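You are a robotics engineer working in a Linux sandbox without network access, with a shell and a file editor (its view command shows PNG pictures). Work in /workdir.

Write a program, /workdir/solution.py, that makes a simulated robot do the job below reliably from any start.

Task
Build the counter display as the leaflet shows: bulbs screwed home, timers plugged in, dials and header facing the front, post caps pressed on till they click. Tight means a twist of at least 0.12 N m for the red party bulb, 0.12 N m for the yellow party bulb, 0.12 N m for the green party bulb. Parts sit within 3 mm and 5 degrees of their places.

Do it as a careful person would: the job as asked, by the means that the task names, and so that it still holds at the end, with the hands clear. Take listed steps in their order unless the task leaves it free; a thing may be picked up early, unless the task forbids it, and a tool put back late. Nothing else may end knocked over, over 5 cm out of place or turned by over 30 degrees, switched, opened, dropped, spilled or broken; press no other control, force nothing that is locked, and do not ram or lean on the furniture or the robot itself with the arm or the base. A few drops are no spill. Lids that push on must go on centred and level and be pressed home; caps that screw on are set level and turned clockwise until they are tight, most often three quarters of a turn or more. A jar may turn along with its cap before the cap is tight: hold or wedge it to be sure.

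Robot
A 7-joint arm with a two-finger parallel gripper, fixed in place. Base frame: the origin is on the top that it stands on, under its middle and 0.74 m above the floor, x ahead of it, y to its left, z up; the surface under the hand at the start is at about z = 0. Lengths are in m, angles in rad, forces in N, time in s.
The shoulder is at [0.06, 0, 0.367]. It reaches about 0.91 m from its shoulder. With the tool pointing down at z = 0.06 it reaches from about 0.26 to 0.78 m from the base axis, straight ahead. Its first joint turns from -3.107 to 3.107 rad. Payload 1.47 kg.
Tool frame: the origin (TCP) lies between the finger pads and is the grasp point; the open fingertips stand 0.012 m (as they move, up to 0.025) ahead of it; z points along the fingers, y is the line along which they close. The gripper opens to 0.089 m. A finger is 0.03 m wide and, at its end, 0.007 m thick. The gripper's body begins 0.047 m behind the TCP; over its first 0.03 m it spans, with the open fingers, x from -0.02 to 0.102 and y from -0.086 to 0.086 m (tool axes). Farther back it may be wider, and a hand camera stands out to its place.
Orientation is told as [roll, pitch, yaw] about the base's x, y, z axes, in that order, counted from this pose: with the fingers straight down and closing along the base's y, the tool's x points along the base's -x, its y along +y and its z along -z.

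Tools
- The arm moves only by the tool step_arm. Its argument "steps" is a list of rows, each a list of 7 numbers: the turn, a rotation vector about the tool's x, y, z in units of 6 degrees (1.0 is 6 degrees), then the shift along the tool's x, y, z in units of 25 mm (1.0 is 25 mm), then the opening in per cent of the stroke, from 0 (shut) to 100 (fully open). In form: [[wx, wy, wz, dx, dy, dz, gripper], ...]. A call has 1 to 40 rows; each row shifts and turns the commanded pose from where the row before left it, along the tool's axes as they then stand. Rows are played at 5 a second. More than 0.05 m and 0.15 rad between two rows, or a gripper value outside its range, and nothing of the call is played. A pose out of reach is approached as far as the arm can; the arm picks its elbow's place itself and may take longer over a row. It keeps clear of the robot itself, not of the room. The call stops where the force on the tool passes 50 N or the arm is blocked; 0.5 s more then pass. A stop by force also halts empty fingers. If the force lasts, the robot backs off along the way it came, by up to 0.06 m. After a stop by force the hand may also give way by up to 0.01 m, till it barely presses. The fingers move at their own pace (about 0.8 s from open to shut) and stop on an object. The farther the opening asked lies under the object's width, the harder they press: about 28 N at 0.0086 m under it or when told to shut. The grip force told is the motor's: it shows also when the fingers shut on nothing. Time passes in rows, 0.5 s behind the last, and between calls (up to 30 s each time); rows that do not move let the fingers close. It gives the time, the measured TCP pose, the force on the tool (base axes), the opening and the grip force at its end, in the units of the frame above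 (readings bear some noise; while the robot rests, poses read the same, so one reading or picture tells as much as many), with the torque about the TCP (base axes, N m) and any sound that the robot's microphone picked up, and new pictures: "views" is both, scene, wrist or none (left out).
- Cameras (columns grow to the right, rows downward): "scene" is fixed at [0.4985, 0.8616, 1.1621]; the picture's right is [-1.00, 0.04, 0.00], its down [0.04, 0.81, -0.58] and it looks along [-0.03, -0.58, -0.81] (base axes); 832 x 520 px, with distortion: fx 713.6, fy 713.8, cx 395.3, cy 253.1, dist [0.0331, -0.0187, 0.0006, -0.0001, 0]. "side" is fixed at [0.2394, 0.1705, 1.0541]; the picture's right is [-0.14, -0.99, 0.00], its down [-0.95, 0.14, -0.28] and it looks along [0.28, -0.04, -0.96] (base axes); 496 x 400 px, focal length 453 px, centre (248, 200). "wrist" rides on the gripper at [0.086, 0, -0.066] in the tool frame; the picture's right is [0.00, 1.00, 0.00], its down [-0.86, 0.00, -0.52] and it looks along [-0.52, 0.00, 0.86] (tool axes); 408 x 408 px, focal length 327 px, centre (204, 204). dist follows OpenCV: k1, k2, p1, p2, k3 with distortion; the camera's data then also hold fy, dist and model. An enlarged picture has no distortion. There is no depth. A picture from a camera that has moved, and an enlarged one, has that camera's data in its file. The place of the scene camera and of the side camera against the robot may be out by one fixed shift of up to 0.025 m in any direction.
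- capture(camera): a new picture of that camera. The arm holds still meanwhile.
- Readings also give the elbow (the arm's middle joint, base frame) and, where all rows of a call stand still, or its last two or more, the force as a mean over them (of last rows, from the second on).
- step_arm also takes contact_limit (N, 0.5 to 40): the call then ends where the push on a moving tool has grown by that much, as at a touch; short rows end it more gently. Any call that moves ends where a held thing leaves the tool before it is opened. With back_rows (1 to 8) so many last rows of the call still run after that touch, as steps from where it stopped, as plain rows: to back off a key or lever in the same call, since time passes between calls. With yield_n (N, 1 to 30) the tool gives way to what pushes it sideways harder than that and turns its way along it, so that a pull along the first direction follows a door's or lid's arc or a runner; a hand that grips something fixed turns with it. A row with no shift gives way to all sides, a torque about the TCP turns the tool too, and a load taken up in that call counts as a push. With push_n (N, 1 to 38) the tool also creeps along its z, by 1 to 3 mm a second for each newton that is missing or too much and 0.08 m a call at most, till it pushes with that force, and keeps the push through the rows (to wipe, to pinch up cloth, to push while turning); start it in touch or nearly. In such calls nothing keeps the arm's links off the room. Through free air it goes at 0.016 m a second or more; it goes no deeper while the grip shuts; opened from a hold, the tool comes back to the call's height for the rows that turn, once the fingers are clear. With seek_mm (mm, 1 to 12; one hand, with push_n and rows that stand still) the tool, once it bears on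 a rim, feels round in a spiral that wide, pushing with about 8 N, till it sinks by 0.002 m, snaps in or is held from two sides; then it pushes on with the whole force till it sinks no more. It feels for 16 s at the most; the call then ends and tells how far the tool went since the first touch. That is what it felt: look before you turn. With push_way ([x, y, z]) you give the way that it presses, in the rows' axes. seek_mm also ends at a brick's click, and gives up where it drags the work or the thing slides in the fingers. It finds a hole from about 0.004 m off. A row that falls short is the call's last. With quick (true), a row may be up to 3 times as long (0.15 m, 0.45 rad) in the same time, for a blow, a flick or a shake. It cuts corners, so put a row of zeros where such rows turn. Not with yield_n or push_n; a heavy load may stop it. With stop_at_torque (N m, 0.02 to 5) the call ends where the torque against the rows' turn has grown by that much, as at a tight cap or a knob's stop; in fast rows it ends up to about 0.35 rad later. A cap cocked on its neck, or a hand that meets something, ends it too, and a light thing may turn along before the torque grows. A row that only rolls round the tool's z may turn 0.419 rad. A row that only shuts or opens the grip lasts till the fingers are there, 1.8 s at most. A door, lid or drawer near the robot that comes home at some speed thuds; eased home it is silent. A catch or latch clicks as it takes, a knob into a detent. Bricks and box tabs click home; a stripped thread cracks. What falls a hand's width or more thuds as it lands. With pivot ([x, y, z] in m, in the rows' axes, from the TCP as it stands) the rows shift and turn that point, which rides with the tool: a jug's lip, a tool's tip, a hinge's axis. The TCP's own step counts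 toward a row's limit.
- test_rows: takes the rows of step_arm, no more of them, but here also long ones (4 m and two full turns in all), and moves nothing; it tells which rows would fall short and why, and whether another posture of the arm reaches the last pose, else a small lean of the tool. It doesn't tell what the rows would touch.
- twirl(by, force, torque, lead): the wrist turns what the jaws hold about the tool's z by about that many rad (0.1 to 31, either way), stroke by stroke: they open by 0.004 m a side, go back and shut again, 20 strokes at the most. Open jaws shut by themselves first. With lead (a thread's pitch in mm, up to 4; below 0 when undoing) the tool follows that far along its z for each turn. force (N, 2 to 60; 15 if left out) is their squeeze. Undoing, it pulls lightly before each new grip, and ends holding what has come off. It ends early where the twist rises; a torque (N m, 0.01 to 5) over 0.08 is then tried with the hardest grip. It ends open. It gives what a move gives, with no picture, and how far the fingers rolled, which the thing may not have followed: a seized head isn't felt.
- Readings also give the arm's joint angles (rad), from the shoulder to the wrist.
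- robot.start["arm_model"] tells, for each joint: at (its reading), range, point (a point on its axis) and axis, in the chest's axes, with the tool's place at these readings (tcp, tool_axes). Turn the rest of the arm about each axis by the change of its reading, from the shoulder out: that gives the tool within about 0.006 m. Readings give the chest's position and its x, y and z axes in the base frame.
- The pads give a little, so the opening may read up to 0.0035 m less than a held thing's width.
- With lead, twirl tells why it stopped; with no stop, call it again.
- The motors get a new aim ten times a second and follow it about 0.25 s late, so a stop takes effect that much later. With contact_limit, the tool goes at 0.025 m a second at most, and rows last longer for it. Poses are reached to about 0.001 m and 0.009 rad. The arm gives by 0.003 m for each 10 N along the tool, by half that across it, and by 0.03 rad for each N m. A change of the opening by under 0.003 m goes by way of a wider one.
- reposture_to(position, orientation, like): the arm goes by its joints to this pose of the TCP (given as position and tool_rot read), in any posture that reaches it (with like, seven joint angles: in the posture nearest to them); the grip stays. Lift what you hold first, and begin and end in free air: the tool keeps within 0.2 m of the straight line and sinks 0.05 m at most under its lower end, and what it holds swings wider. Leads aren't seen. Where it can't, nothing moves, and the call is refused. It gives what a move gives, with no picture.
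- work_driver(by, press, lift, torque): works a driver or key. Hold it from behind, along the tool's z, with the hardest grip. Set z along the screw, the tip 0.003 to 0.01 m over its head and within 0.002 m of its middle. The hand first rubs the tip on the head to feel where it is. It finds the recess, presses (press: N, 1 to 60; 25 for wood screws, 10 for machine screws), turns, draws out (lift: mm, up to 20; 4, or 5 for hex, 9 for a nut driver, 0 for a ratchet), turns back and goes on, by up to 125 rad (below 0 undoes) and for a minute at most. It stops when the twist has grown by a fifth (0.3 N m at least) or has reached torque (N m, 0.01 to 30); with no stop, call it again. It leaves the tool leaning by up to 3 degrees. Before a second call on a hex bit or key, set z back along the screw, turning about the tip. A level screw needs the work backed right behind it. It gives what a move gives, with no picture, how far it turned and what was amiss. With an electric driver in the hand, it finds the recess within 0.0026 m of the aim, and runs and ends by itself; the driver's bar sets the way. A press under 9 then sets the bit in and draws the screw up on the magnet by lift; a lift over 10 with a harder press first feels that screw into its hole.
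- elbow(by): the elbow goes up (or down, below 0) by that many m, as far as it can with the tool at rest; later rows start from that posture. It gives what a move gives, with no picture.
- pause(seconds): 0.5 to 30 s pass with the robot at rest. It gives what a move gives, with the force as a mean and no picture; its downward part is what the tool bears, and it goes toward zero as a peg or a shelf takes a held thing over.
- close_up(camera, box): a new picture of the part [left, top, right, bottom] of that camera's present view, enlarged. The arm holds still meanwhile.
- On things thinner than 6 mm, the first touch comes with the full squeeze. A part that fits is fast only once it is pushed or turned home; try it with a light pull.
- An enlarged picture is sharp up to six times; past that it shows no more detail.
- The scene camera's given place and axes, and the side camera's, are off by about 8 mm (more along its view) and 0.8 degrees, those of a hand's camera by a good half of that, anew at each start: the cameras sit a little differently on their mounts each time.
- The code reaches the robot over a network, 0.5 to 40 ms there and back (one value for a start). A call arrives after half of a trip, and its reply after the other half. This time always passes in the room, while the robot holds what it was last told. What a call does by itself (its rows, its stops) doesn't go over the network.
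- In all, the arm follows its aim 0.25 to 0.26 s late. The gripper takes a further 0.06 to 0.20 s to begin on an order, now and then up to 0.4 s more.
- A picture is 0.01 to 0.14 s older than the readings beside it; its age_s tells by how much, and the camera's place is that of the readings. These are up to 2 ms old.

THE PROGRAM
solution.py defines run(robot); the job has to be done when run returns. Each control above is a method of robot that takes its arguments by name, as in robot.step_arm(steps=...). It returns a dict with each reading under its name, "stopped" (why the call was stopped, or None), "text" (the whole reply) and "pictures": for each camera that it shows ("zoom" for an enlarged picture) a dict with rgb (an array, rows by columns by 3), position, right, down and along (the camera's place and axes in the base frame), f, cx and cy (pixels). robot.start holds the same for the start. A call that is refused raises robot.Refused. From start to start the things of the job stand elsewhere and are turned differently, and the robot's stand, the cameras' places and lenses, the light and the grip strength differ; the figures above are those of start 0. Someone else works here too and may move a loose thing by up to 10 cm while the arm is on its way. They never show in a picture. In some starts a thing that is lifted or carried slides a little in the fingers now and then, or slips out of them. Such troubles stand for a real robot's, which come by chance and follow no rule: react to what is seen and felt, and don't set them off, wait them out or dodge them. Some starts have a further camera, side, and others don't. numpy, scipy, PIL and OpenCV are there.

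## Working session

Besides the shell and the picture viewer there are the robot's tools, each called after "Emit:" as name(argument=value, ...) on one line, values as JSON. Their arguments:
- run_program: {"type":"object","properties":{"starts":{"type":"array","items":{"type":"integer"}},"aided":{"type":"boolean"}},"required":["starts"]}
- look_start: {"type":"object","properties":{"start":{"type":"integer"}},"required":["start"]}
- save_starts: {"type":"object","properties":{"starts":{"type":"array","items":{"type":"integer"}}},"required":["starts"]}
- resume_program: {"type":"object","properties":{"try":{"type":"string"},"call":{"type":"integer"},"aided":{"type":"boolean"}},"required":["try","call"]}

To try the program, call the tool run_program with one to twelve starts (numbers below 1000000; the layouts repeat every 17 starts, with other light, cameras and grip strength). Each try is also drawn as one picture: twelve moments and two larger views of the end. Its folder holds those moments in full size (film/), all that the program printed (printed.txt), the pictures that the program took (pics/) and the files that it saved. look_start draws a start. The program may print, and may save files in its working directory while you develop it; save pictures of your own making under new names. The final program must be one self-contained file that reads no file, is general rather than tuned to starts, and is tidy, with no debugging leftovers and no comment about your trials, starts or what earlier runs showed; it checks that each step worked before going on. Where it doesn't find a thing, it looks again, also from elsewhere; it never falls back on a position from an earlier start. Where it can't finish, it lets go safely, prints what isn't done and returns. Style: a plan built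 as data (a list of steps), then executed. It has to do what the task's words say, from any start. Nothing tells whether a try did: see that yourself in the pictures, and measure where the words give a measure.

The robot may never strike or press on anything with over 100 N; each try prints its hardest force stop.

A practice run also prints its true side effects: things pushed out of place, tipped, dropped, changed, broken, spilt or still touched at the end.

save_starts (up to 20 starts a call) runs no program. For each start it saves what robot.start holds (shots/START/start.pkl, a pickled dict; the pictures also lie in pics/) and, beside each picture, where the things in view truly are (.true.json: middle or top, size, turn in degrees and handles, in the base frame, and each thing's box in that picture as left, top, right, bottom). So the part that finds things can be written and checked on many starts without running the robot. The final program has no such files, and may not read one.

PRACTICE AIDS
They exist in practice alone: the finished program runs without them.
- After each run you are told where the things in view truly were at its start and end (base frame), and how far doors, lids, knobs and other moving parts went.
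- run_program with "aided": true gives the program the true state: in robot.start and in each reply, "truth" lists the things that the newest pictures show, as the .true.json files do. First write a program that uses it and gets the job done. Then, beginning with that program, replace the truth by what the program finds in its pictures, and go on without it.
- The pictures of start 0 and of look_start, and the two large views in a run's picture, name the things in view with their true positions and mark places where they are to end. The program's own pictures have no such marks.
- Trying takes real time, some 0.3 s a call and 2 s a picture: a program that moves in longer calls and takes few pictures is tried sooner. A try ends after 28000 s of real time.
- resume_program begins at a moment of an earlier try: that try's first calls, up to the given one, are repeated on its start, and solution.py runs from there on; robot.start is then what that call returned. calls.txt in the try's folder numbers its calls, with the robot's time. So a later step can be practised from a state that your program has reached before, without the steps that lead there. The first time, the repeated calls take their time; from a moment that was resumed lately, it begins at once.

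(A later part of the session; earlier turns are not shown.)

```bash
cd /workdir; ls dev/src; wc -l dev/src/*; cat dev/build.sh; cat dev/src/60_cell.py
```

```text
00_head.py
10_kin.py
20_arm.py
30_vision.py
40_kit.py
50_parts.py
60_cell.py
70_eyes.py
80_build.py
90_main.py
    99 dev/src/00_head.py
   171 dev/src/10_kin.py
   124 dev/src/20_arm.py
   281 dev/src/30_vision.py
   109 dev/src/40_kit.py
   420 dev/src/50_parts.py
   207 dev/src/60_cell.py
   508 dev/src/70_eyes.py
   571 dev/src/80_build.py
    51 dev/src/90_main.py
  2541 total
#!/bin/bash
# build.sh [experiment.py]: concatenates the sources (and an experiment that overrides run) into solution.py
cd /workdir; cat dev/src/*.py $@ > solution.py; python3 -m pyflakes solution.py 2>/dev/null; python3 -c "import ast;ast.parse(open('solution.py').read())"
# ---------------------------------------------------------------- finding postures and ways between them

@dataclass
class Exit:
    """Straight moves that lead from a pose into the open, and the posture there."""
    path: list
    q: np.ndarray
    length: float


class Cell:
    """The arm among the things around it."""

    def __init__(self, arm):
        self.arm, self.chain = arm, arm.chain
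        self.kit = self.board = None
        self.parts = []
        self.held = self.hold = None
        self.misses = []

    def carry(self, part, hold):
        """Notes which part is in the hand, if any, and its pose in the tool frame."""
        self.held, self.hold = part, hold
        self.arm.load = NO_LOAD if part is None else np.c_[apply(hold, part.kind.balls[:, :3]), part.kind.balls[:, 3]]

    def part_blocks(self, without=None, doubtful=False):
        return [piece for part in self.parts if (part.seen or doubtful) and part is not without
                for piece in moved(part.pose, part.kind.blocks)]

    def blocks(self, without=None):
        """All that the arm must keep clear of, but for one part; that is the held one unless another is named."""
        found = STAND + [TABLE]
        if self.kit is not None:
            found += moved(self.kit, PLINTH) + moved(self.board, BOARD + BACKDROP)
        return found + self.part_blocks(without or self.held, doubtful=True)

    def props(self, part, level):
        """What rises above a level, but for the part itself."""
        return [piece for piece in self.blocks(part) if top_of([piece]) > level + 0.002]

    def level(self, point):
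        """The height of the surface under a point."""
        timers = [piece for part in self.parts if part.fitted and isinstance(part.kind, Timer)
                  for piece in moved(part.pose, Timer.blocks[1::-1])]
        for B, half, rounding in timers + moved(self.kit, TERRACES) + moved(self.board, BOARD[:1]):
            if (np.abs(apply(inv(B), point)) < half + rounding)[:2].all():
                return B[2, 3] + half[2] + rounding
        return 0.0

    def is_near_board(self, point):
        x, y, _ = apply(inv(self.board), point)
        return abs(x) < 0.5 and -0.35 < y < 0.28

    def free_spots(self, part, count=3):
        """Poses, with all headings, at those few places on the board that have the most room round them."""
        spots = np.array(grid(np.arange(-0.36, 0.37, 0.02), np.arange(-0.04, 0.19, 0.02), [0.02], 0))
        spots = apply(self.board, spots[:, :3])
        gaps = np.min([distances(spots, *piece) for piece in self.props(part, BOARD_TOP)], axis=0)
        found = []
        for _ in range(count):
            found.append(spots[gaps.argmax()] * (1, 1, 0) + BOARD_TOP * Z)
            gaps[norm(spots - found[-1], axis=1) < 0.1] = -1
        return np.array([pose(spot) @ turn for spot in found for turn in turns(12)])

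    def free_racks(self, part):
        """Poses in which the part can be stood up on the board."""
        return np.array([T for T in (self.board @ rack for rack in part.kind.racks)
                         if all(other is part or norm(other.place - T[:3, 3]) > 0.045 for other in self.parts)])

    def move_kit(self, kit):
        """Notes the plinth's new pose; what is fitted to it goes along."""
        for part in self.parts:
            if part.fitted:
                part.pose = kit @ inv(self.kit) @ part.pose
        self.kit = kit

    def rate(self, paths, balls, blocks, margin=0.0):
        """What each short path of tool poses (n, m, 4, 4) costs; infinite if it is out of reach or not free.

        It costs more near poses in which the hand has fared badly.
        """
        costs, gaps = np.full(len(paths), np.inf), np.ones(len(paths))
        free = np.flatnonzero(tilt_of(paths[:, 0] @ DOWN) < 65 * DEG)
        for i in range(paths.shape[1]):
            gaps[free] = np.minimum(gaps[free], room(paths[free, i], balls, blocks))
            free = free[gaps[free] > margin]
        if len(free):
            q, reached, cost = None, True, 0
            for i in range(paths.shape[1]):
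                q, there = self.chain.solve(paths[free, i], q)
                reached &= there & (clearance(*self.chain.body(q, NO_LOAD), blocks) > 0.01)
                cost = np.maximum(cost, self.chain.awkwardness(q))
            cost += 0.03 * np.abs(q - self.arm.q).sum(1) + 2 * ramp(gaps[free], margin + 0.008, margin) ** 2
            for miss, weight in self.misses:
                cost += weight * ramp((norm(paths[free, :, :3] - miss[:3], axis=2) @ (0.1, 0, 0.1, 1)).min(1), 0.12, 0)
            costs[free] = np.where(reached, cost, np.inf)
        return costs

    def open_to(self, opening):
        """Sets the opening of the empty hand, first drawing it back if the fingers would meet something."""
        arm = self.arm
        if abs(opening - arm.opening) > 0.001:
            balls = np.vstack([finger_balls(gap) for gap in np.linspace(arm.gap, opening, 5)])
            for _ in range(3):
                if room(arm.tool[None], balls, self.blocks())[0] < 0.005:
                    arm.glide(arm.tool @ pose(-0.025 * Z))
            arm.set_opening(opening)

    def exits(self, T, q, balls, blocks):
        """Ways up from a pose, and from there in or out, that end in a posture fit to sweep the joints from."""
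        outward = unit((T[:3, 3] - self.chain.shoulder) * (1, 1, 0))
        least = min(room(T[None], balls, blocks)[0] - 0.002, 0.008)
        found = []
        for first in (Z, -T[:3, 2]):
            for up, out in itertools.product((0, 0.05, 0.1, 0.17, 0.25), (0, 0.06, -0.06, 0.14, -0.14, -0.28)):
                above = pose(up * first) @ T
                path = [above] * bool(up) + [pose(out * outward) @ above] * bool(out)
                gaps = room(along([T] + path), balls, blocks)
                if gaps.min() > least and gaps[-1] > 0.03:
                    found.append(Exit(path, q, up + abs(out)))
        if not found:
            return []
        corners = np.array([(way.path or [T])[0] for way in found])
        stops, turned = self.chain.solve(corners, np.tile(q, (len(found), 1)))
        stops, reached = self.chain.solve(np.array([(way.path or [T])[-1] for way in found]), stops)
        easy = turned & reached & (stops[:, 3] < self.chain.high[3] - 0.06)
        return [Exit(way.path, stop, way.length) for way, stop, ok in zip(found, stops, easy) if ok]

    def is_free(self, a, b, balls, blocks):
        """Whether a sweep of the joints keeps its distance, which at its ends may be less."""
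        centres, radii = self.chain.body(sweep(a, b), balls)
        gaps = clearance(centres, radii, blocks)
        ends = [gaps[end] + 0.15 * norm(centres - centres[end], axis=2).max(1) for end in (0, -1)]
        return min(gaps[0], gaps[-1]) > 0.004 and (gaps >= np.minimum(np.minimum(*ends) - 0.002, 0.025)).all()

    def legs(self, a, b):
        """Splits a sweep of the joints until the tool keeps near the straight line in each piece."""
        places = self.chain.forward(sweep(a, b))[0][:, :3, 3]
        stray = norm(places - np.linspace(places[0], places[-1], len(places)), axis=1).max()
        if stray < 0.16 and places[:, 2].min() > min(places[0, 2], places[-1, 2]) - 0.03:
            return [b]
        return self.legs(a, (a + b) / 2) + self.legs((a + b) / 2, b)

    def swing(self, q):
        """Sweeps the joints to a posture.  A part is carried the same way, but slowly and in straight moves."""
        arm = self.arm
        if self.held or not all(arm.reposture(leg) for leg in self.legs(arm.q, q)):
            poses = self.chain.forward(sweep(arm.q, q))[0]
            arm.glide(*poses[:0:-3][::-1])
            if not is_near(arm.tool, poses[-1], 0.01, 0.05) and not arm.reposture(q):
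                raise Trouble('the arm does not get there')

    def travel(self, goal):
        """Brings the tool to a pose, and notes it if that fails."""
        try:
            self.steer(goal)
        except Trouble as trouble:
            self.misses += [(goal, 3)] * (not isinstance(trouble, Lost))
            raise

    def steer(self, goal):
        """The way to a pose leads straight into the open, on by a sweep of the joints, and straight in again."""
        arm, balls, blocks = self.arm, self.arm.balls(), self.blocks()
        if is_near(arm.tool, goal, 0.12, 0.3):
            gaps = room(np.array([between(arm.tool, goal, share) for share in np.linspace(0, 1, 12)]), balls, blocks)
            if gaps.min() > min(gaps[0], gaps[-1], 0.012) - 0.002:
                return arm.glide(goal)
        q, reached = self.chain.solve(goal[None])
        entries = self.exits(goal, q[0], balls, blocks) if reached[0] else []
        for attempt in range(3 * bool(entries)):
            pairs = sorted(itertools.product(self.exits(arm.tool, arm.q, balls, blocks), entries),
                           key=lambda pair: sum(way.length + 0.1 * bool(way.path) for way in pair))
            out, entry = next(((out, entry) for out, entry in pairs[:40] + pairs[40::len(pairs) // 100 + 1]
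                               if self.is_free(out.q, entry.q, balls, blocks)), (None, None))
            if out is None:
                if attempt:
                    break
                arm.move(raised(arm.tool @ pose(-0.04 * Z), 0.02), pace=0.005, contact_limit=8)
                continue
            if out.path:
                arm.glide(*out.path)
                if not self.is_free(arm.q, entry.q, balls, blocks):
                    continue
            self.swing(entry.q)
            if entry.path:
                arm.glide(*entry.path[-2::-1], goal)
            return
        raise Trouble('there is no free way')


def room(poses, balls, blocks):
    return clearance(carried(poses, balls), balls[:, 3], blocks)


def along(corners):
    """Poses at short intervals on straight moves that keep the tool's orientation."""
    places = [np.linspace(a[:3, 3], b[:3, 3], int(apart(a, b)[0] / 0.012) + 2) for a, b in zip(corners, corners[1:])]
    places = np.vstack([corners[0][:3, 3]] + places)
    poses = np.tile(corners[0], (len(places), 1, 1))
    poses[:, :3, 3] = places
    return poses


def sweep(a, b):
    return np.linspace(a, b, int(np.abs(b - a).max() / 0.04) + 6)
```

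```bash
cd /workdir; cat dev/src/20_arm.py
```

```text
# ---------------------------------------------------------------- moving the arm

NO_LOAD = np.zeros((0, 4))


class Arm:
    """Drives the robot and keeps its latest readings."""

    def __init__(self, robot):
        self.robot = robot
        self.chain = Chain(robot.start)
        self.opening = STROKE
        self.load = NO_LOAD
        self.width = 0.0
        self.clicked = False
        self.camera, self.sightings = CAMERA_IN_TOOL, 0
        self.note(robot.start)

    def note(self, reply):
        turn = Rotation.from_euler('xyz', reply['tool_rot']).as_rotvec()
        self.tool = self.reading = pose(reply['position'], turn) @ DOWN
        self.q = np.array(reply['joint angles'])
        self.gap = reply['finger_gap']
        self.force = np.array(reply.get('mean force', reply['force']))
        self.torque = np.array(reply['ft_torque'])
        self.stopped = reply['stopped']
        self.clicked |= any(sound in str(reply.get('heard')) for sound in ('snap', 'click'))
        if self.width and (self.gap < 0.55 * self.width or 'left the tool' in str(self.stopped)):
            raise Lost('the part has left the fingers')

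    def balls(self):
        return np.vstack([hand_balls(max(self.gap, self.opening)), self.load])

    def downward(self):
        """Which way is down, in the tool's axes."""
        return (-self.tool[2, :3]).tolist()

    def rows(self, goals, pace=0.04, turn=0.13):
        """Rows that lead from the present pose through the goals, with at most `pace` and `turn` a row."""
        rows, here = [], self.tool
        for goal in goals:
            distance, angle = apart(here, goal)
            count, start = max(1, int(np.ceil(max(distance / pace, angle / turn)))), here
            for i in range(count):
                there = between(start, goal, (i + 1) / count)
                step, here = inv(here) @ there, there
                rows.append([*(turn_of(step) / (6 * DEG)).tolist(), *(step[:3, 3] / 0.025).tolist(), self.per_cent()])
        return rows

    def per_cent(self):
        return float(np.clip(100 * self.opening / STROKE, 0, 100))

    def still(self, count=1):
        return [[0, 0, 0, 0, 0, 0, self.per_cent()]] * count

    def roll(self, angle, pace):
        """Rows that turn the hand about its own axis."""
        count = int(np.ceil(abs(angle) / pace))
        return [[0, 0, angle / count / (6 * DEG), 0, 0, 0, self.per_cent()]] * count

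    def play(self, rows, **options):
        """Plays rows; True if they ran to their end."""
        for first in range(0, len(rows), 40):
            self.note(self.robot.step_arm(steps=rows[first:first + 40], **options))
            if self.stopped:
                return False
        return True

    def move(self, *goals, pace=0.04, turn=0.13, **options):
        return self.play(self.rows(goals, pace, turn), **options)

    def glide(self, *goals, pace=0.03):
        """A move through free air."""
        start = self.tool
        if not self.move(*goals, pace=pace):
            self.recoil(start)

    def recoil(self, start):
        """Gives up a move that was stopped, and goes a little way back towards its start."""
        reason = self.stopped
        self.move(between(self.tool, start, 0.03 / max(apart(self.tool, start)[0], 0.03)), pace=0.01, contact_limit=15)
        raise Trouble(f'the arm was stopped on its way: {reason}')

    def can_reach(self, goal):
        text = self.robot.test_rows(steps=self.rows([goal], 4, 4))['text']
        return 'every row is in reach' in text or 'another posture of the arm reaches' in text

    def set_opening(self, opening):
        self.opening, self.width = opening, 0.0
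        self.play(self.still())

    def picture(self, box=None):
        """A picture of the hand camera.

        The camera's place on the hand is averaged over all pictures; with it, each gives the tool's pose more exactly
        than the readings do.
        """
        if box is not None:
            return self.robot.close_up(camera='wrist', box=box)['pictures']['zoom']
        picture = self.robot.capture(camera='wrist')['pictures']['wrist']
        self.sightings += 1
        self.camera = between(self.camera, inv(self.reading) @ camera_pose(picture), 1 / self.sightings)
        self.tool = camera_pose(picture) @ inv(self.camera)
        return picture

    def reposture(self, q):
        """Goes to a posture by the joints; False if the robot refuses to."""
        start, goal = self.tool, self.chain.forward(q[None])[0][0]
        orientation = Rotation.from_matrix((goal @ DOWN)[:3, :3]).as_euler('xyz')
        try:
            self.note(self.robot.reposture_to(position=goal[:3, 3].tolist(), orientation=orientation.tolist(),
                                              like=q.tolist()))
        except self.robot.Refused:
            return False
        if self.stopped:
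            self.recoil(start)
        return True


def camera_pose(picture):
    axes = np.array([picture['right'], picture['down'], picture['along']]).T
    return pose(picture['position'], Rotation.from_matrix(axes).as_rotvec())
```

```bash
cd /workdir; bash dev/build.sh; cat dev/aid.py; for s in 279 286; do echo == $s; grep -v '~stopped' runs/064_start$s/printed.txt | grep -n -i -B3 -A3 'reposture' | cut -c1-260 | head -30; done
```

```text
import pickle,time,traceback
np.set_printoptions(suppress=True,precision=1,linewidth=170)
LAY=[(.4428,.0809,-135),(.4074,.0452,-135),(.256,.12,-90),(.256,.32,-90),(.256,-.18,-90),(.256,.02,-90)]
NAMES={**{k:c+' party bulb' for c,k in BULBS.items()},**{k:c+' price ticket' for c,k in TICKETS.items()},TIMER:'dial timer',POST:'grooved post',HEADER:'header board',CAP:'post cap'}
MID={Bulb:.0392,Timer:.028,Ticket:.018,Post:.0885,Header:.065,Cap:.009}
MAXCALLS,MAXREAL=900,3600
class Runaway(Exception): pass
def ticket_no(tag):
    import os
    for i in range(99):
        try: os.mkdir('/tmp/var_%s_%d'%(tag,i));return i
        except FileExistsError: pass
class Spy:
    """Logs what truly happens."""
    def __init__(self,robot):
        self._r=robot;self.start=robot.start;self.Refused=robot.Refused;self.n=0;self.things=[dict(t) for t in robot.start.get('truth',[])];self.rel=None;self.time=0;self.builder=None;self.t0=time.time();self.pics=0
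    def __getattr__(self,name):
        f=getattr(self._r,name)
        def call(**kw):
            if self.n>MAXCALLS or time.time()-self.t0>MAXREAL: raise Runaway()
            self.n+=1;self.pics+=name in('capture','close_up')
            try: r=f(**kw)
            except self.Refused as e: print('  ~refused',self.n,name,str(e)[:200]);raise
            self.watch(name,r);return r
        return call
    def kit(self,p): 
        K=self.builder.cell.board;return (1000*apply(inv(K),p)).round() if K is not None else p
    def watch(self,name,r):
        self.time=r.get('time',self.time)
        if 'ft_torque' in r: self.last=r
        if r.get('heard'): print('  ~heard',self.n,name,r['heard'])
        if r.get('stopped') and 'as much as was asked' not in r['stopped'] and 'torque asked' not in r['stopped']: print('  ~stopped',self.n,name,r['stopped'][:150])
        if 'truth' not in r: return
        cell=self.builder.cell;arm=cell.arm
        tool=pose(r['position'], Rotation.from_euler('xyz', r['tool_rot']).as_rotvec()) @ DOWN if 'position' in r else arm.tool
        held=cell.held;used=set()
        if held is None: self.rel=None
        for t in r['truth']:
            same=[(norm(np.subtract(o['centre'],t['centre'])),i) for i,o in enumerate(self.things) if o['name']==t['name'] and i not in used]
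            rel=apply(inv(tool),t['centre'])
            inhand=held is not None and NAMES[held.kind]==t['name'] and norm(rel-apply(cell.hold,MID[type(held.kind)]*Z))<0.035
            if inhand and self.rel is not None: i=self.rel[0]
            else:
                same=[x for x in same if self.rel is None or x[1]!=self.rel[0]] or same
                if not same or (min(same)[0]>0.03 and len([o for o in self.things if o['name']==t['name']])<sum(NAMES[k]==t['name'] for k,_ in HOMES)): self.things.append(dict(t));used.add(len(self.things)-1);continue
                i=min(same)[1]
            used.add(i);o=self.things[i];d=norm(np.subtract(o['centre'],t['centre']))
            if inhand:
                if self.rel is None: self.rel=(i,rel)
                if norm(rel-self.rel[1])>0.0025: print('  ~slide',self.n,name,t['name'],(1000*(rel-self.rel[1])).round(1),'tilt',t['tilt']);self.rel=(i,rel)
            elif (d>0.0045 or abs(t['tilt']-o['tilt'])>3) and name!='twirl': print('  ~moved',self.n,name,'t=%.0f'%self.time,t['name'],self.kit(o['centre']),'->',self.kit(t['centre']),'yaw',o['yaw'],t['yaw'],'tilt',t['tilt'],'tcp',self.kit(tool[:3,3]))
            self.things[i]=dict(t)
    def off(self,part,goal):
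        c=apply(goal,MID[type(part.kind)]*Z);t=min([t for t in self.things if t['name']==NAMES[part.kind]],key=lambda t:norm(c-t['centre']));return 1000*self.builder.cell.kit[:3,:3].T@(t['centre']-c)
    def err(self,part):
        c=apply(part.pose,MID[type(part.kind)]*Z);ts=[t for t in self.things if t['name']==NAMES[part.kind]]
        if not ts: return ''
        t=min(ts,key=lambda t:norm(c-t['centre']));yaw=np.arctan2(part.pose[1,0],part.pose[0,0])
        per=2*np.pi/len(part.kind.alike);dy=(yaw-t['yaw']*DEG+per/2)%per-per/2
        return 'err %s yaw %s tilt %.1f/%d'%(1000*self.builder.cell.kit[:3,:3].T@(c-t['centre']),'-' if isinstance(part.kind,Bulb) else round(dy/DEG),tilt_of(part.pose)/DEG,t['tilt'])
def wrap_method(cls,name,after):
    f=getattr(cls,name)
    def g(self,*a,**k):
        r=f(self,*a,**k);after(self,r,*a);return r
    setattr(cls,name,g)
SPY=None;LAST={};DUMP=[]
_fit=fit
def fit(*a,**k):
    LAST['fit']=r=_fit(*a,**k);return r
_View=View.__init__
def _vi(self,picture,*a):
    _View(self,picture,*a);self.n=SPY.n if SPY else 0;self.picture=picture
View.__init__=_vi
def dump(tag,eyes,views,part):
    cell=eyes.cell;ix=lambda p:None if p is None else cell.parts.index(p)
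    pickle.dump(dict(tag=tag,views=[(v.picture,v.fingers) for v in views],mount=eyes.mount,balance=eyes.balance,kit=cell.kit,board=cell.board,poses=[p.pose for p in cell.parts],fitted=[p.fitted for p in cell.parts],seen=[p.seen for p in cell.parts],part=ix(part),held=ix(cell.held),hold=cell.hold,tool=cell.arm.tool,gap=cell.arm.gap,camera=cell.arm.camera,truth=[dict(t) for t in SPY.things]),open('d%04d_%s%s.pkl'%(views[0].n,tag,'' if part is None else ix(part)),'wb'))
_track=Eyes.track
def track(self,part,view):
    dump('spot',self,[view],part);r=_track(self,part,view);q=settle([view],part.kind,part.pose,0)[1]
    print(' spot',view.n,NAMES[part.kind],r,SPY.err(part),'sup %.2f n %d'%(q.support,q.count));return r
Eyes.track=track
_spot=Eyes.spot
def spot(self,part,view,tried):
    t=time.process_time();r=_spot(self,part,view,tried);print(' find',view.n,NAMES[part.kind],r,SPY.err(part),'cpu %.1f'%(time.process_time()-t));return r
Eyes.spot=spot
_study=Eyes.study
def study(self,part,centre):
    n=SPY.n;t=time.process_time();r=_study(self,part,centre);vs=[v for v in DUMP if v.n>n];vs and dump('study',self,vs,part);q=settle(vs,part.kind,part.pose,0)[1]
    print(' study',n,'-',SPY.n,NAMES[part.kind],r,'at',SPY.kit(centre),'views',len(vs),SPY.err(part),'sup %.2f n %d'%(q.support,q.count),'cpu %.0f'%(time.process_time()-t));return r
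Eyes.study=study
_view=Eyes.view
def view_(self,box=None):
    v=_view(self,box);DUMP.append(v);del DUMP[:-4];return v
Eyes.view=view_
_ch=Eyes.check_hold
def ch(self,r,*a):
    h=self.cell.hold;_ch(self,r,*a);cell=self.cell;h2=cell.hold;cell.hold=h;dump('hold',self,[v for v in DUMP if v.n>=r.n],cell.held);cell.hold=h2
    cell.held.pose=self.arm.tool@cell.hold
    print(' hold',r.n,'foot shift',1000*(cell.hold-h)[:3,3],'turn',turn_of(cell.hold@inv(h))/DEG,SPY.err(cell.held),'sup %.2f n %d'%(LAST['fit'].support,LAST['fit'].count));return r
Eyes.check_hold=ch
_cp=Eyes.check_plinth
def cp(self,view):
    k=self.cell.kit;r=_cp(self,view);d=1000*(inv(k)@self.cell.kit)[:2,3]
    if norm(d)>0.5 or LAST['fit'].support<0.5: print('  plinth',d,'sup %.2f n %d'%(LAST['fit'].support,LAST['fit'].count))
    return r
Eyes.check_plinth=cp
wrap_method(Builder,'choose',lambda s,r,step:print(' choose',SPY.n,'' if r[0].kind is step.kind else 'CLEAR '+NAMES[r[0].kind],'lean %d seat %d roll %d w %d'%(round(tilt_of(r[1].on(r[0].pose)@DOWN)/DEG),round(tilt_of(r[1].tool@DOWN)/DEG),round(r[1].tip/DEG),1000*r[1].width),'' if r[2] is None else 'stopover %s tilt %d'%(SPY.kit(r[2][:3,3]),tilt_of(r[2])/DEG)))
wrap_method(Builder,'push_in',lambda s,r,step,mouth:print(' sunk',SPY.n,'%.1f of %.1f'%(1000*s.sunk(mouth),1000*step.kind.depth)))
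_play=Arm.play
def play(self,rows,**k):
    r=_play(self,rows,**k)
    if k.get('stop_at_torque')==0.2: print(' stroke' if r else ' tight',SPY.n,'twist %.2f'%self.torque[2],'F',self.force,'gap %.1f'%(1000*self.gap),'q7 %.2f'%self.q[6],'tcp',1000*apply(inv(SPY.builder.cell.kit),self.tool[:3,3]),[t['centre'][2] for t in SPY.things if 'bulb' in t['name'] and norm(t['centre']-self.tool[:3,3])<.04])
    return r
Arm.play=play
_mis=misplacement
_insp=Eyes.inspect
def insp(self,part,goal):
    n=SPY.n;r=_insp(self,part,goal);vs=[v for v in DUMP if v.n>n];dump('confirm',self,vs,part);print(' confirm',SPY.n,r,'views',len(vs),'%.2f'%LAST.pop('mis',9),SPY.err(part),'true off',SPY.off(part,goal),'sup %.2f n %d'%(LAST['fit'].support,LAST['fit'].count));return r
Eyes.inspect=insp
def misplacement(*a):
    LAST['mis']=r=_mis(*a);return r
_put=Builder.put
def put(self,*a,**k):
    r=_put(self,*a,**k)
    if not r: print('  touch',SPY.n,'foot',1000*apply(inv(self.cell.kit),(self.arm.tool@self.cell.hold)[:3,3]),'goal',1000*apply(inv(self.cell.kit),a[-1][:3,3]),'F',self.cell.kit[:3,:3].T@self.arm.force,'M',100*self.cell.kit[:3,:3].T@SPY.last['ft_torque'],'T' if 'torque' in str(self.arm.stopped) else '')
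    return r
Builder.put=put
wrap_method(Eyes,'align',lambda s,r,views:len(views)==6 and print(' align',len(views),'sup %.2f n %d'%(r.support,r.count),'kit',1000*s.cell.kit[:2,3],'%.2f'%(np.arctan2(s.cell.kit[1,0],s.cell.kit[0,0])/DEG),'mount',1000*s.mount[:3,3],1000*turn_of(s.mount)))
def setup(robot):
    global SPY
    SPY=Spy(robot);SPY.builder=b=Builder(SPY,make_plan());return b
_perform=Builder.perform
def perform(self,step,tries=10):
    if ONLY and not any(w in step.title for w in ONLY): return True
    print('==',step.title,'call',SPY.n,'t=%.0f'%SPY.time)
    return _perform(self,step,tries)
_lo=Builder.look_over
def look_over(self):
    print('== look over call',SPY.n)
    if not ONLY: _lo(self)
Builder.look_over=look_over
Builder.perform=perform
def verdict(plan,builder):
    P=[t for t in SPY.things if t['name']=='display plinth']
    if not P: return ''
    K=pose((*P[0]['centre'][:2],0),P[0]['yaw']*DEG*Z);out=[];worst=(0,'')
    for s in plan:
        if ONLY and not any(w in s.title for w in ONLY): continue
        G=s.goal(K);c=apply(G,MID[type(s.kind)]*Z);ts=[t for t in SPY.things if t['name']==NAMES[s.kind]]
        if not ts: out.append(s.title+' unseen');continue
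        t=min(ts,key=lambda t:norm(c-t['centre']));d=1000*K[:3,:3].T@(t['centre']-c);per=2*np.pi/len(s.kind.alike)
        dy=0 if isinstance(s.kind,Bulb) else ((t['yaw']*DEG-azimuth(G[:,0])+per/2)%per-per/2)/DEG
        worst=max(worst,(round(float(norm(d)),1),s.title.split('the ')[1]))
        if norm(d)>2.4 or abs(dy)>3 or t['tilt']>3 or d[2]>1.2: out.append('%s %s yaw %d tilt %d'%(s.title,d,dy,t['tilt']))
    return 'plinth moved %s worst %s %s'%(1000*(inv(builder.cell.board)@builder.cell.kit)[:2,3],worst,out)
def run(robot):
    builder=setup(robot);plan=builder.plan;bad=[]
    try:
        build(builder)
        builder.stand_back()
    except Exception as e: traceback.print_exc(file=__import__('sys').stdout,limit=-3);bad.append(repr(e))
    print(' '*2900+verdict(plan,builder),'NOT DONE',[s.title for s in plan if s.state!='done' and (not ONLY or any(w in s.title for w in ONLY))],bad,'calls',SPY.n,'real',round(time.time()-SPY.t0),'cpu',round(time.process_time()),'pics',SPY.pics)
ONLY=()
== 279
32- confirm 72 True views 1 0.43 err [-0.9  0.3  0.7] yaw - tilt 0.3/0 true off [ 0.6 -0.1  0.5] sup 0.69 n 46
33-== screw in the yellow bulb call 72 t=128
34- choose 74  lean 0 seat 0 roll 0 w 45 
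35:  ~heard 76 reposture_to thud
36:  ~moved 76 reposture_to t=133 yellow party bulb [263.  -2.  48.] -> [304. -25.  27.] yaw -141.0 -81.0 tilt 73 tcp [262.  -2. 129.]
37- spot 77 yellow party bulb False err [-41.3  24.2  21.2] yaw - tilt 0.0/71 sup 0.05 n 3
38- spot 77 yellow party bulb False err [-41.3  24.2  21.2] yaw - tilt 0.0/71 sup 0.05 n 3
39-  ~moved 78 step_arm t=134 yellow party bulb [304. -26.  27.] -> [304. -32.  26.] yaw -81.0 -68.0 tilt 73 tcp [333.  -6. 206.]
--
87-  touch 248 foot [-71.6 -66.1  47.4] goal [-62.9 -66.   46.2] F [ 0.6 -0.   0.6] M [-4. -5.  1.] 
88-  touch 249 foot [-71.2 -66.2  46.1] goal [-62.9 -66.   46.2] F [ 0.3 -0.7  0.4] M [-5. -2.  1.] 
89- sunk 252 9.2 of 9.2
90:  ~refused 255 reposture_to it found no way there; nothing moved
91- confirm 258 True views 1 0.35 err [-0.8 -0.5  1. ] yaw 0 tilt 0.8/0 true off [ 0.6  0.2 -0. ] sup 0.99 n 67
92-== slot in the yellow ticket call 258 t=430
93- spot 261 yellow price ticket True err [-0.4  0.1 -0. ] yaw 0 tilt 0.8/0 sup 0.94 n 75
== 286
38- confirm 88 True views 1 0.47 err [-0.9  0.3  0.8] yaw - tilt 0.5/0 true off [ 0.5 -0.5  0.5] sup 0.94 n 63
39-== screw in the yellow bulb call 88 t=167
40- choose 90  lean 15 seat 15 roll 0 w 45 
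41:  ~heard 92 reposture_to thud
42:  ~moved 92 reposture_to t=172 green party bulb [264.  55.  48.] -> [300. 131.  26.] yaw 47.0 -64.0 tilt 73 tcp [253.  -6. 126.]
43-  ~moved 93 capture t=172 green party bulb [300. 131.  26.] -> [294. 133.  26.] yaw -64.0 -72.0 tilt 73 tcp [253.  -6. 126.]
44- spot 93 yellow party bulb True err [-0.5  0.5  0.4] yaw - tilt 0.1/0 sup 0.98 n 63
45-  ~moved 94 step_arm t=175 green party bulb [294. 133.  26.] -> [285. 138.  26.] yaw -72.0 -85.0 tilt 73 tcp [245. -19.  69.]
```

```bash
cd /workdir; sed -n 72,79p runs/064_start279/calls.txt | cut -c1-420; echo; sed -n 88,95p runs/064_start286/calls.txt | cut -c1-420; ls runs/064_start279; cat dev/src/10_kin.py
```

```text
72 128.1 s capture
73 129.1 s test_rows
74 129.1 s test_rows
75 130.3 s step_arm
76 132.7 s reposture_to
77 132.7 s capture
78 134.2 s step_arm
79 134.2 s capture

88 167.0 s capture
89 167.8 s test_rows
90 167.9 s test_rows
91 169.1 s step_arm
92 172.0 s reposture_to
93 172.0 s capture
94 175.0 s step_arm
95 176.8 s step_arm
calls.txt
d0005_spot0.pkl
d0005_spot1.pkl
d0005_spot2.pkl
d0005_spot3.pkl
d0005_spot4.pkl
d0013_spot10.pkl
d0013_spot11.pkl
d0013_spot12.pkl
d0013_spot5.pkl
d0013_spot6.pkl
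d0013_spot7.pkl
d0013_spot8.pkl
d0013_spot9.pkl
d0015_study1.pkl
d0022_spot0.pkl
d0029_hold0.pkl
d0072_confirm0.pkl
d0077_spot1.pkl
d0079_study1.pkl
d0087_spot1.pkl
d0094_hold1.pkl
d0136_confirm1.pkl
d0141_spot2.pkl
d0148_hold2.pkl
d0191_confirm2.pkl
d0196_spot3.pkl
d0202_hold3.pkl
d0211_confirm3.pkl
d0216_spot4.pkl
d0222_hold4.pkl
d0231_confirm4.pkl
d0234_spot5.pkl
d0239_spot5.pkl
d0258_confirm5.pkl
d0261_spot6.pkl
d0266_spot6.pkl
d0282_confirm6.pkl
d0286_spot7.pkl
d0292_spot7.pkl
d0309_confirm7.pkl
d0316_spot9.pkl
d0323_hold9.pkl
d0333_confirm9.pkl
d0339_spot8.pkl
d0346_hold8.pkl
d0356_confirm8.pkl
d0358_spot10.pkl
d0363_spot10.pkl
d0396_confirm10.pkl
d0401_spot11.pkl
d0407_hold11.pkl
d0415_confirm11.pkl
d0421_spot12.pkl
d0428_hold12.pkl
d0436_confirm12.pkl
film
film.png
pics
printed.txt
solution.py
# ---------------------------------------------------------------- the robot's body and what it must keep clear of

STROKE = 0.089
CAMERA_IN_TOOL = pose((0.0863, 0, -0.0668)) @ spin(Y, -31.12 * DEG) @ spin(Z, np.pi / 2)


def tip_reach(gap):
    """How far the fingertips stand ahead of the tool's origin at this opening."""
    return np.sqrt(0.055 ** 2 - (gap / 2 - 0.009) ** 2) - 0.030


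def grid(xs, ys, zs, radius):
    return [(*centre, radius) for centre in itertools.product(xs, ys, zs)]


def finger_balls(gap):
    """The pads, the ribs on their backs, the two pivots and the knuckle of either finger."""
    tip, half = tip_reach(gap), gap / 2
    knuckle = np.arcsin((half - 0.009) / 0.055) + 27 * DEG
    parts = (((-0.012, -0.004, 0.004, 0.012), half + 0.004, tip - np.arange(0.004, 0.04, 0.007), 0.004),
             ((-0.003, 0.003), half + 0.0105, tip - np.arange(0.012, 0.04, 0.007), 0.0035),
             ((-0.007, 0.007), half + 0.011, [tip - 0.046], 0.009),
             ((-0.004, 0.004), half + 0.025, [tip - 0.061], 0.011),
             ((-0.002, 0.002), 0.035 + 0.048 * np.sin(knuckle), [0.048 * np.cos(knuckle) - 0.091], 0.009),
             ((0,), 0.035 + 0.03 * np.sin(knuckle + 0.1), [0.03 * np.cos(knuckle + 0.1) - 0.091], 0.011))
    return np.array([ball for xs, out, zs, radius in parts for ball in grid(xs, (-out, out), zs, radius)])


PALM_BALLS = np.array(
    grid((-0.016, 0.0225), np.linspace(-0.044, 0.044, 9), (-0.052,), 0.006)
    + grid((0.004,), (-0.03, -0.01, 0.01, 0.03), (-0.074,), 0.027)
    + grid((0.002,), (-0.025, 0, 0.025), (-0.095, -0.122), 0.033)
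    + grid((-0.040,), (-0.008, 0.008), (-0.085, -0.105), 0.019)
    + [(0.093, 0, -0.079, 0.022), (0.072, 0, -0.102, 0.010), (0.056, 0, -0.114, 0.010), (0, -0.05, -0.15, 0.014),
       (0, 0, -0.160, 0.045), (0, 0, -0.200, 0.047), (0, 0, -0.247, 0.055)])


def hand_balls(gap):
    """The hand as balls (x, y, z, radius) in the tool frame."""
    return np.vstack([finger_balls(gap), PALM_BALLS])


def finger_blocks(gap):
    """The fingers as they hide things from the hand camera."""
    tip = tip_reach(gap)
    return [block((0, side * (gap / 2 + out), tip - back), half) for side in (-1, 1) for out, back, half in (
        (0.004, 0.020, (0.0165, 0.0045, 0.021)), (0.012, 0.040, (0.012, 0.009, 0.017)),
        (0.030, 0.070, (0.018, 0.026, 0.020)))]


def block(centre, half, rounding=0.0):
    """A box with rounded edges; `half` does not include the rounding."""
    return pose(centre), np.array(half, float), rounding


def moved(T, blocks):
    return [(T @ B, half, rounding) for B, half, rounding in blocks]


def top_of(blocks):
    return max(B[2, 3] + np.abs(B[2, :3]) @ half + rounding for B, half, rounding in blocks)


def distances(points, B, half, rounding):
    """How far points are outside a block."""
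    x, y, z = np.moveaxis(np.abs((points - B[:3, 3]) @ B[:3, :3]) - half, -1, 0)
    outside = np.sqrt(np.maximum(x, 0) ** 2 + np.maximum(y, 0) ** 2 + np.maximum(z, 0) ** 2)
    return outside + np.minimum(np.maximum(np.maximum(x, y), z), 0) - rounding


def clearance(centres, radii, blocks):
    """The least gap to the blocks for each of n sets of balls (n, k, 3)."""
    least = np.ones(len(centres))
    if len(centres):
        middles = centres.mean(0)
        spans = norm(centres - middles, axis=2).max(0) + radii
        bounds = [(distances(middles, *piece) - spans, piece) for piece in blocks]
        for bound, piece in sorted(bounds, key=lambda pair: pair[0].min()):
            near = bound < least.max()
            if near.any():
                least = np.minimum(least, (distances(centres[:, near], *piece) - radii[near]).min(1))
    return least


def carried(poses, balls):
    return balls[:, :3] @ poses[:, :3, :3].transpose(0, 2, 1) + poses[:, None, :3, 3]


TABLE = block((0, 0, -0.1), (2, 2, 0.1))
STAND = [block((0, 0.047, 0.085), (0.14, 0.173, 0.015)), block((-0.11, 0.175, 0.7), (0, 0, 0.6), 0.04),
         block((0.06, 0, 0.23), (0, 0, 0.13), 0.06), block((0, 0, 0), (0, 0, 0), 0.11)]


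class Chain:
    """Kinematics of the arm, for many postures at a time."""

    def __init__(self, start):
        model, chest = start['arm_model'], np.array(start['chest position'])
        self.at = np.array(model['at'])
        self.low, self.high = np.array(model['range']).T
        self.points = np.array(model['point']) + chest
        self.axes = unit(np.array(model['axis']))
        self.tool = np.eye(4)
        self.tool[:3, :3] = Rotation.from_matrix(np.array(model['tool_axes']).T).as_matrix()
        self.tool[:3, 3] = np.array(model['tcp']) + chest
        self.shoulder = self.points[1]

    def forward(self, q):
        """Tool poses, and a point on each joint's axis with its direction."""
        T = np.tile(np.eye(4), (len(q), 1, 1))
        points, axes = np.zeros((2, len(q), 7, 3))
        for i, (point, axis) in enumerate(zip(self.points, self.axes)):
            points[:, i] = T[:, :3, :3] @ point + T[:, :3, 3]
            axes[:, i] = T[:, :3, :3] @ axis
            K, angle = np.cross(np.eye(3), axis), (q[:, i] - self.at[i])[:, None, None]
            T[:, :3, :3] = T[:, :3, :3] @ (np.eye(3) + np.sin(angle) * K + (1 - np.cos(angle)) * (K @ K))
            T[:, :3, 3] = points[:, i] - T[:, :3, :3] @ point
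        return T @ self.tool, points, axes

    def solve(self, goals, q=None):
        """Postures for the goal poses with the elbow up, or else near the given ones; and which were reached.

        The elbow may be folded a little past its end: in a straight move the arm makes up for that by swinging it out.
        """
        fresh = q is None
        if fresh:
            q = np.tile((0, 0, 0, 2.0, 0, 1.1, 0), (len(goals), 1))
            wrists = goals[:, :3, 3] - 0.27 * goals[:, :3, 2] - self.shoulder
            q[:, 0] = np.arctan2(wrists[:, 1], wrists[:, 0])
            across = self.forward(q)[0][:, :3, :3].transpose(0, 2, 1) @ goals[:, :3, 0, None]
            q[:, 6] = np.arctan2(across[:, 1, 0], across[:, 0, 0])
        q = np.array(q, float)
        for step in range(30):
            easing = fresh and step < 15
            T, points, axes = self.forward(q)
            turn = Rotation.from_matrix(goals[:, :3, :3] @ T[:, :3, :3].transpose(0, 2, 1)).as_rotvec()
            error = np.hstack([goals[:, :3, 3] - T[:, :3, 3], 0.3 * turn])
            reached = norm(error, axis=1) < 1e-4
            if reached.all() and not easing:
                break
            J = np.concatenate([np.cross(axes, T[:, None, :3, 3] - points), 0.3 * axes], axis=2).transpose(0, 2, 1)
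            wish = -easing * q * (0, 0, 0.3, 0, 0.1, 0, 0)
            rest = np.linalg.solve(J @ J.transpose(0, 2, 1) + 1e-4 * np.eye(6), error[..., None] - J @ wish[..., None])
            change = wish + (J.transpose(0, 2, 1) @ rest)[..., 0]
            q += change / np.maximum(np.abs(change).max(1, keepdims=True) / 0.4, 1)
            q[:, :6] = np.clip(q[:, :6], self.low[:6], self.high[:6] + (0, 0, 0, 0.06, 0, 0))
            if fresh:
                q[:, 4] = np.clip(q[:, 4], -1.5, 1.5)
            if easing:
                q[:, 6] = wrap(q[:, 6])
        return q, reached & (np.abs(q[:, 6]) < self.high[6])

    def body(self, q, balls):
        """Centres and radii of the balls that stand for the forearm and for what the tool carries."""
        T, points, axes = self.forward(q)
        forearm = points[:, 5, None] - axes[:, 4, None] * np.arange(0, 0.31, 0.06)[:, None]
        centres = np.concatenate([forearm, points[:, 3, None], carried(T, balls)], axis=1)
        return centres, np.r_[np.full(7, 0.06), balls[:, 3]]

    def awkwardness(self, q):
        """Grows near the joints' ends, with the elbow or forearm turned out and with the arm or the wrist straight."""
        wrist = self.forward(q)[1][:, 5]
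        span = norm(self.points[3] - self.shoulder) + norm(self.points[5] - self.points[3])
        stretch = np.maximum(norm(wrist - self.shoulder, axis=1) - span + 0.03, 0) / 0.03
        folded = np.maximum(q[:, 3] - self.high[3] + 0.2, 0) / 0.2
        rolled = np.maximum(np.abs(q[:, 6]) - 0.8 * self.high[6], 0) / (0.2 * self.high[6])
        straight = np.maximum(0.25 - np.abs(q[:, 5]), 0) / 0.25
        twisted = 0.2 * q[:, 2] ** 2 + 0.1 * q[:, 4] ** 2
        return 2 * stretch ** 2 + folded ** 2 + 2 * rolled ** 2 + straight ** 2 + twisted
```

```bash
cd /workdir; grep -E '~(moved|heard|stopped) [0-9]+ reposture_to' runs/0[4-6]*/printed.txt | cut -c1-220 | head -40; ls -d runs/0[4-6]*_start* | wc -l
```

```text
runs/042_start143/printed.txt:  ~moved 576 reposture_to t=887 header board [-22. 105. 137.] -> [-35.  74. 151.] yaw -22.0 -22.0 tilt 90 tcp [-34. 169. 223.]
runs/042_start143/printed.txt:  ~moved 578 reposture_to t=890 header board [-35.  74. 151.] -> [ -2. 137.  37.] yaw -22.0 0.0 tilt 90 tcp [-15. 221. 267.]
runs/043_start165/printed.txt:  ~moved 195 reposture_to t=340 dial timer [347. 154.  40.] -> [284. 168.  36.] yaw 103.0 114.0 tilt 23 tcp [348. 154. 121.]
runs/043_start167/printed.txt:  ~heard 141 reposture_to thud
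runs/043_start167/printed.txt:  ~moved 141 reposture_to t=271 red party bulb [260. 176.  48.] -> [277. 156.  26.] yaw 42.0 56.0 tilt 73 tcp [276. 180. 127.]
runs/043_start169/printed.txt:  ~moved 196 reposture_to t=340 dial timer [342. 150.  40.] -> [286. 148.  37.] yaw -138.0 -138.0 tilt 41 tcp [343. 149. 115.]
runs/045_start172/printed.txt:  ~moved 224 reposture_to t=399 dial timer [376. 140.  40.] -> [387. 168.  66.] yaw -45.0 18.0 tilt 121 tcp [360. 155. 124.]
runs/045_start172/printed.txt:  ~heard 226 reposture_to thud
runs/045_start172/printed.txt:  ~moved 226 reposture_to t=401 dial timer [387. 171.  66.] -> [316. 145.  35.] yaw 37.0 161.0 tilt 48 tcp [406. 164. 168.]
runs/045_start184/printed.txt:  ~heard 33 reposture_to thud, thud
runs/045_start184/printed.txt:  ~moved 33 reposture_to t=69 red party bulb [261. 175.  48.] -> [305. 135.  26.] yaw 42.0 103.0 tilt 73 tcp [250. 188. 126.]
runs/046_start172/printed.txt:  ~heard 31 reposture_to thud
runs/046_start172/printed.txt:  ~moved 31 reposture_to t=66 red party bulb [265. 170.  48.] -> [308. 137.  26.] yaw -33.0 -56.0 tilt 73 tcp [264. 170. 129.]
runs/046_start184/printed.txt:  ~moved 143 reposture_to t=261 green party bulb [264.  55.  48.] -> [290.   0.  29.] yaw 47.0 -52.0 tilt 67 tcp [269.  71. 126.]
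runs/046_start184/printed.txt:  ~moved 145 reposture_to t=263 green party bulb [303.  -9.  29.] -> [314. -20.  26.] yaw 105.0 -96.0 tilt 73 tcp [295.  32. 207.]
runs/052_start222/printed.txt:  ~heard 32 reposture_to thud
runs/052_start222/printed.txt:  ~moved 32 reposture_to t=60 red party bulb [264. 172.  48.] -> [308. 127.  31.] yaw -43.0 28.0 tilt 84 tcp [263. 171. 129.]
runs/052_start222/printed.txt:  ~moved 34 reposture_to t=62 red party bulb [307. 126.  31.] -> [307. 133.  26.] yaw 37.0 -3.0 tilt 73 tcp [269. 132. 207.]
runs/061_start243/printed.txt:  ~moved 267 reposture_to t=463 dial timer [-65. 154.  53.] -> [ 19. 198.  53.] yaw -7.0 46.0 tilt 90 tcp [-15. 193. 123.]
runs/061_start254/printed.txt:  ~moved 249 reposture_to t=421 dial timer [360.  16.  40.] -> [279.  44.  39.] yaw -135.0 41.0 tilt 98 tcp [362.  23. 120.]
runs/061_start254/printed.txt:  ~moved 251 reposture_to t=423 dial timer [279.  44.  38.] -> [282.  43.  35.] yaw 41.0 79.0 tilt 90 tcp [299. 104. 168.]
runs/063_start260/printed.txt:  ~moved 218 reposture_to t=367 dial timer [359.  16.  40.] -> [296.  17.  35.] yaw -135.0 -136.0 tilt 50 tcp [361.  23. 120.]
runs/063_start267/printed.txt:  ~moved 203 reposture_to t=356 dial timer [349. 154.  40.] -> [285. 142.  38.] yaw 103.0 88.0 tilt 37 tcp [348. 154. 121.]
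runs/063_start267/printed.txt:  ~moved 205 reposture_to t=358 dial timer [284. 140.  37.] -> [263. 119.  38.] yaw 83.0 50.0 tilt 26 tcp [269. 177. 168.]
runs/064_start273/printed.txt:  ~moved 515 reposture_to t=863 grooved post [-121.   65.  124.] -> [-122.  106.  120.] yaw -135.0 -135.0 tilt 20 tcp [ 30. 146. 224.]
runs/064_start273/printed.txt:  ~moved 515 reposture_to t=863 grooved post [122.  66. 124.] -> [120. 104. 119.] yaw 45.0 45.0 tilt 20 tcp [ 30. 146. 224.]
runs/064_start273/printed.txt:  ~moved 515 reposture_to t=863 header board [ -3.  65. 168.] -> [ -6. 121. 160.] yaw -132.0 -164.0 tilt 58 tcp [ 30. 146. 224.]
runs/064_start273/printed.txt:  ~moved 515 reposture_to t=863 red price ticket [-72. -66.  53.] -> [-72. -43.  95.] yaw -135.0 -135.0 tilt 26 tcp [ 30. 146. 224.]
runs/064_start273/printed.txt:  ~moved 515 reposture_to t=863 yellow price ticket [  1. -66.  53.] -> [  0. -43.  95.] yaw -135.0 -135.0 tilt 26 tcp [ 30. 146. 224.]
runs/064_start273/printed.txt:  ~moved 515 reposture_to t=863 green price ticket [ 72. -67.  53.] -> [ 73. -44.  95.] yaw -135.0 -135.0 tilt 26 tcp [ 30. 146. 224.]
runs/064_start273/printed.txt:  ~moved 515 reposture_to t=863 red party bulb [-72.   5.  83.] -> [-72.  32. 101.] yaw 125.0 124.0 tilt 19 tcp [ 30. 146. 224.]
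runs/064_start273/printed.txt:  ~moved 515 reposture_to t=863 yellow party bulb [ 0.  5. 83.] -> [  0.  32. 101.] yaw -103.0 -104.0 tilt 19 tcp [ 30. 146. 224.]
runs/064_start273/printed.txt:  ~moved 515 reposture_to t=863 green party bulb [72.  5. 83.] -> [ 72.  32. 101.] yaw -104.0 -105.0 tilt 19 tcp [ 30. 146. 224.]
runs/064_start273/printed.txt:  ~moved 515 reposture_to t=863 dial timer [147. -23.  66.] -> [147.   1.  94.] yaw -135.0 -135.0 tilt 19 tcp [ 30. 146. 224.]
runs/064_start273/printed.txt:  ~moved 515 reposture_to t=863 dial timer [-148.  -22.   66.] -> [-149.    2.   94.] yaw -135.0 -135.0 tilt 19 tcp [ 30. 146. 224.]
runs/064_start273/printed.txt:  ~moved 515 reposture_to t=863 display plinth [ 0. -0. 40.] -> [ 0. 14. 61.] yaw -135.0 -135.0 tilt 19 tcp [ 30. 146. 224.]
runs/064_start273/printed.txt:  ~moved 517 reposture_to t=865 grooved post [-122.  106.  120.] -> [-124.   65.  124.] yaw -135.0 -134.0 tilt 3 tcp [  6. 104. 234.]
runs/064_start273/printed.txt:  ~moved 517 reposture_to t=865 grooved post [120. 104. 119.] -> [121.  68. 124.] yaw 45.0 46.0 tilt 1 tcp [  6. 104. 234.]
runs/064_start273/printed.txt:  ~moved 517 reposture_to t=865 header board [ -6. 121. 160.] -> [-10.  67. 167.] yaw -164.0 -140.0 tilt 52 tcp [  6. 104. 234.]
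runs/064_start273/printed.txt:  ~moved 517 reposture_to t=865 red price ticket [-72. -43.  95.] -> [-69. -63.  53.] yaw -135.0 -134.0 tilt 7 tcp [  6. 104. 234.]
130
```

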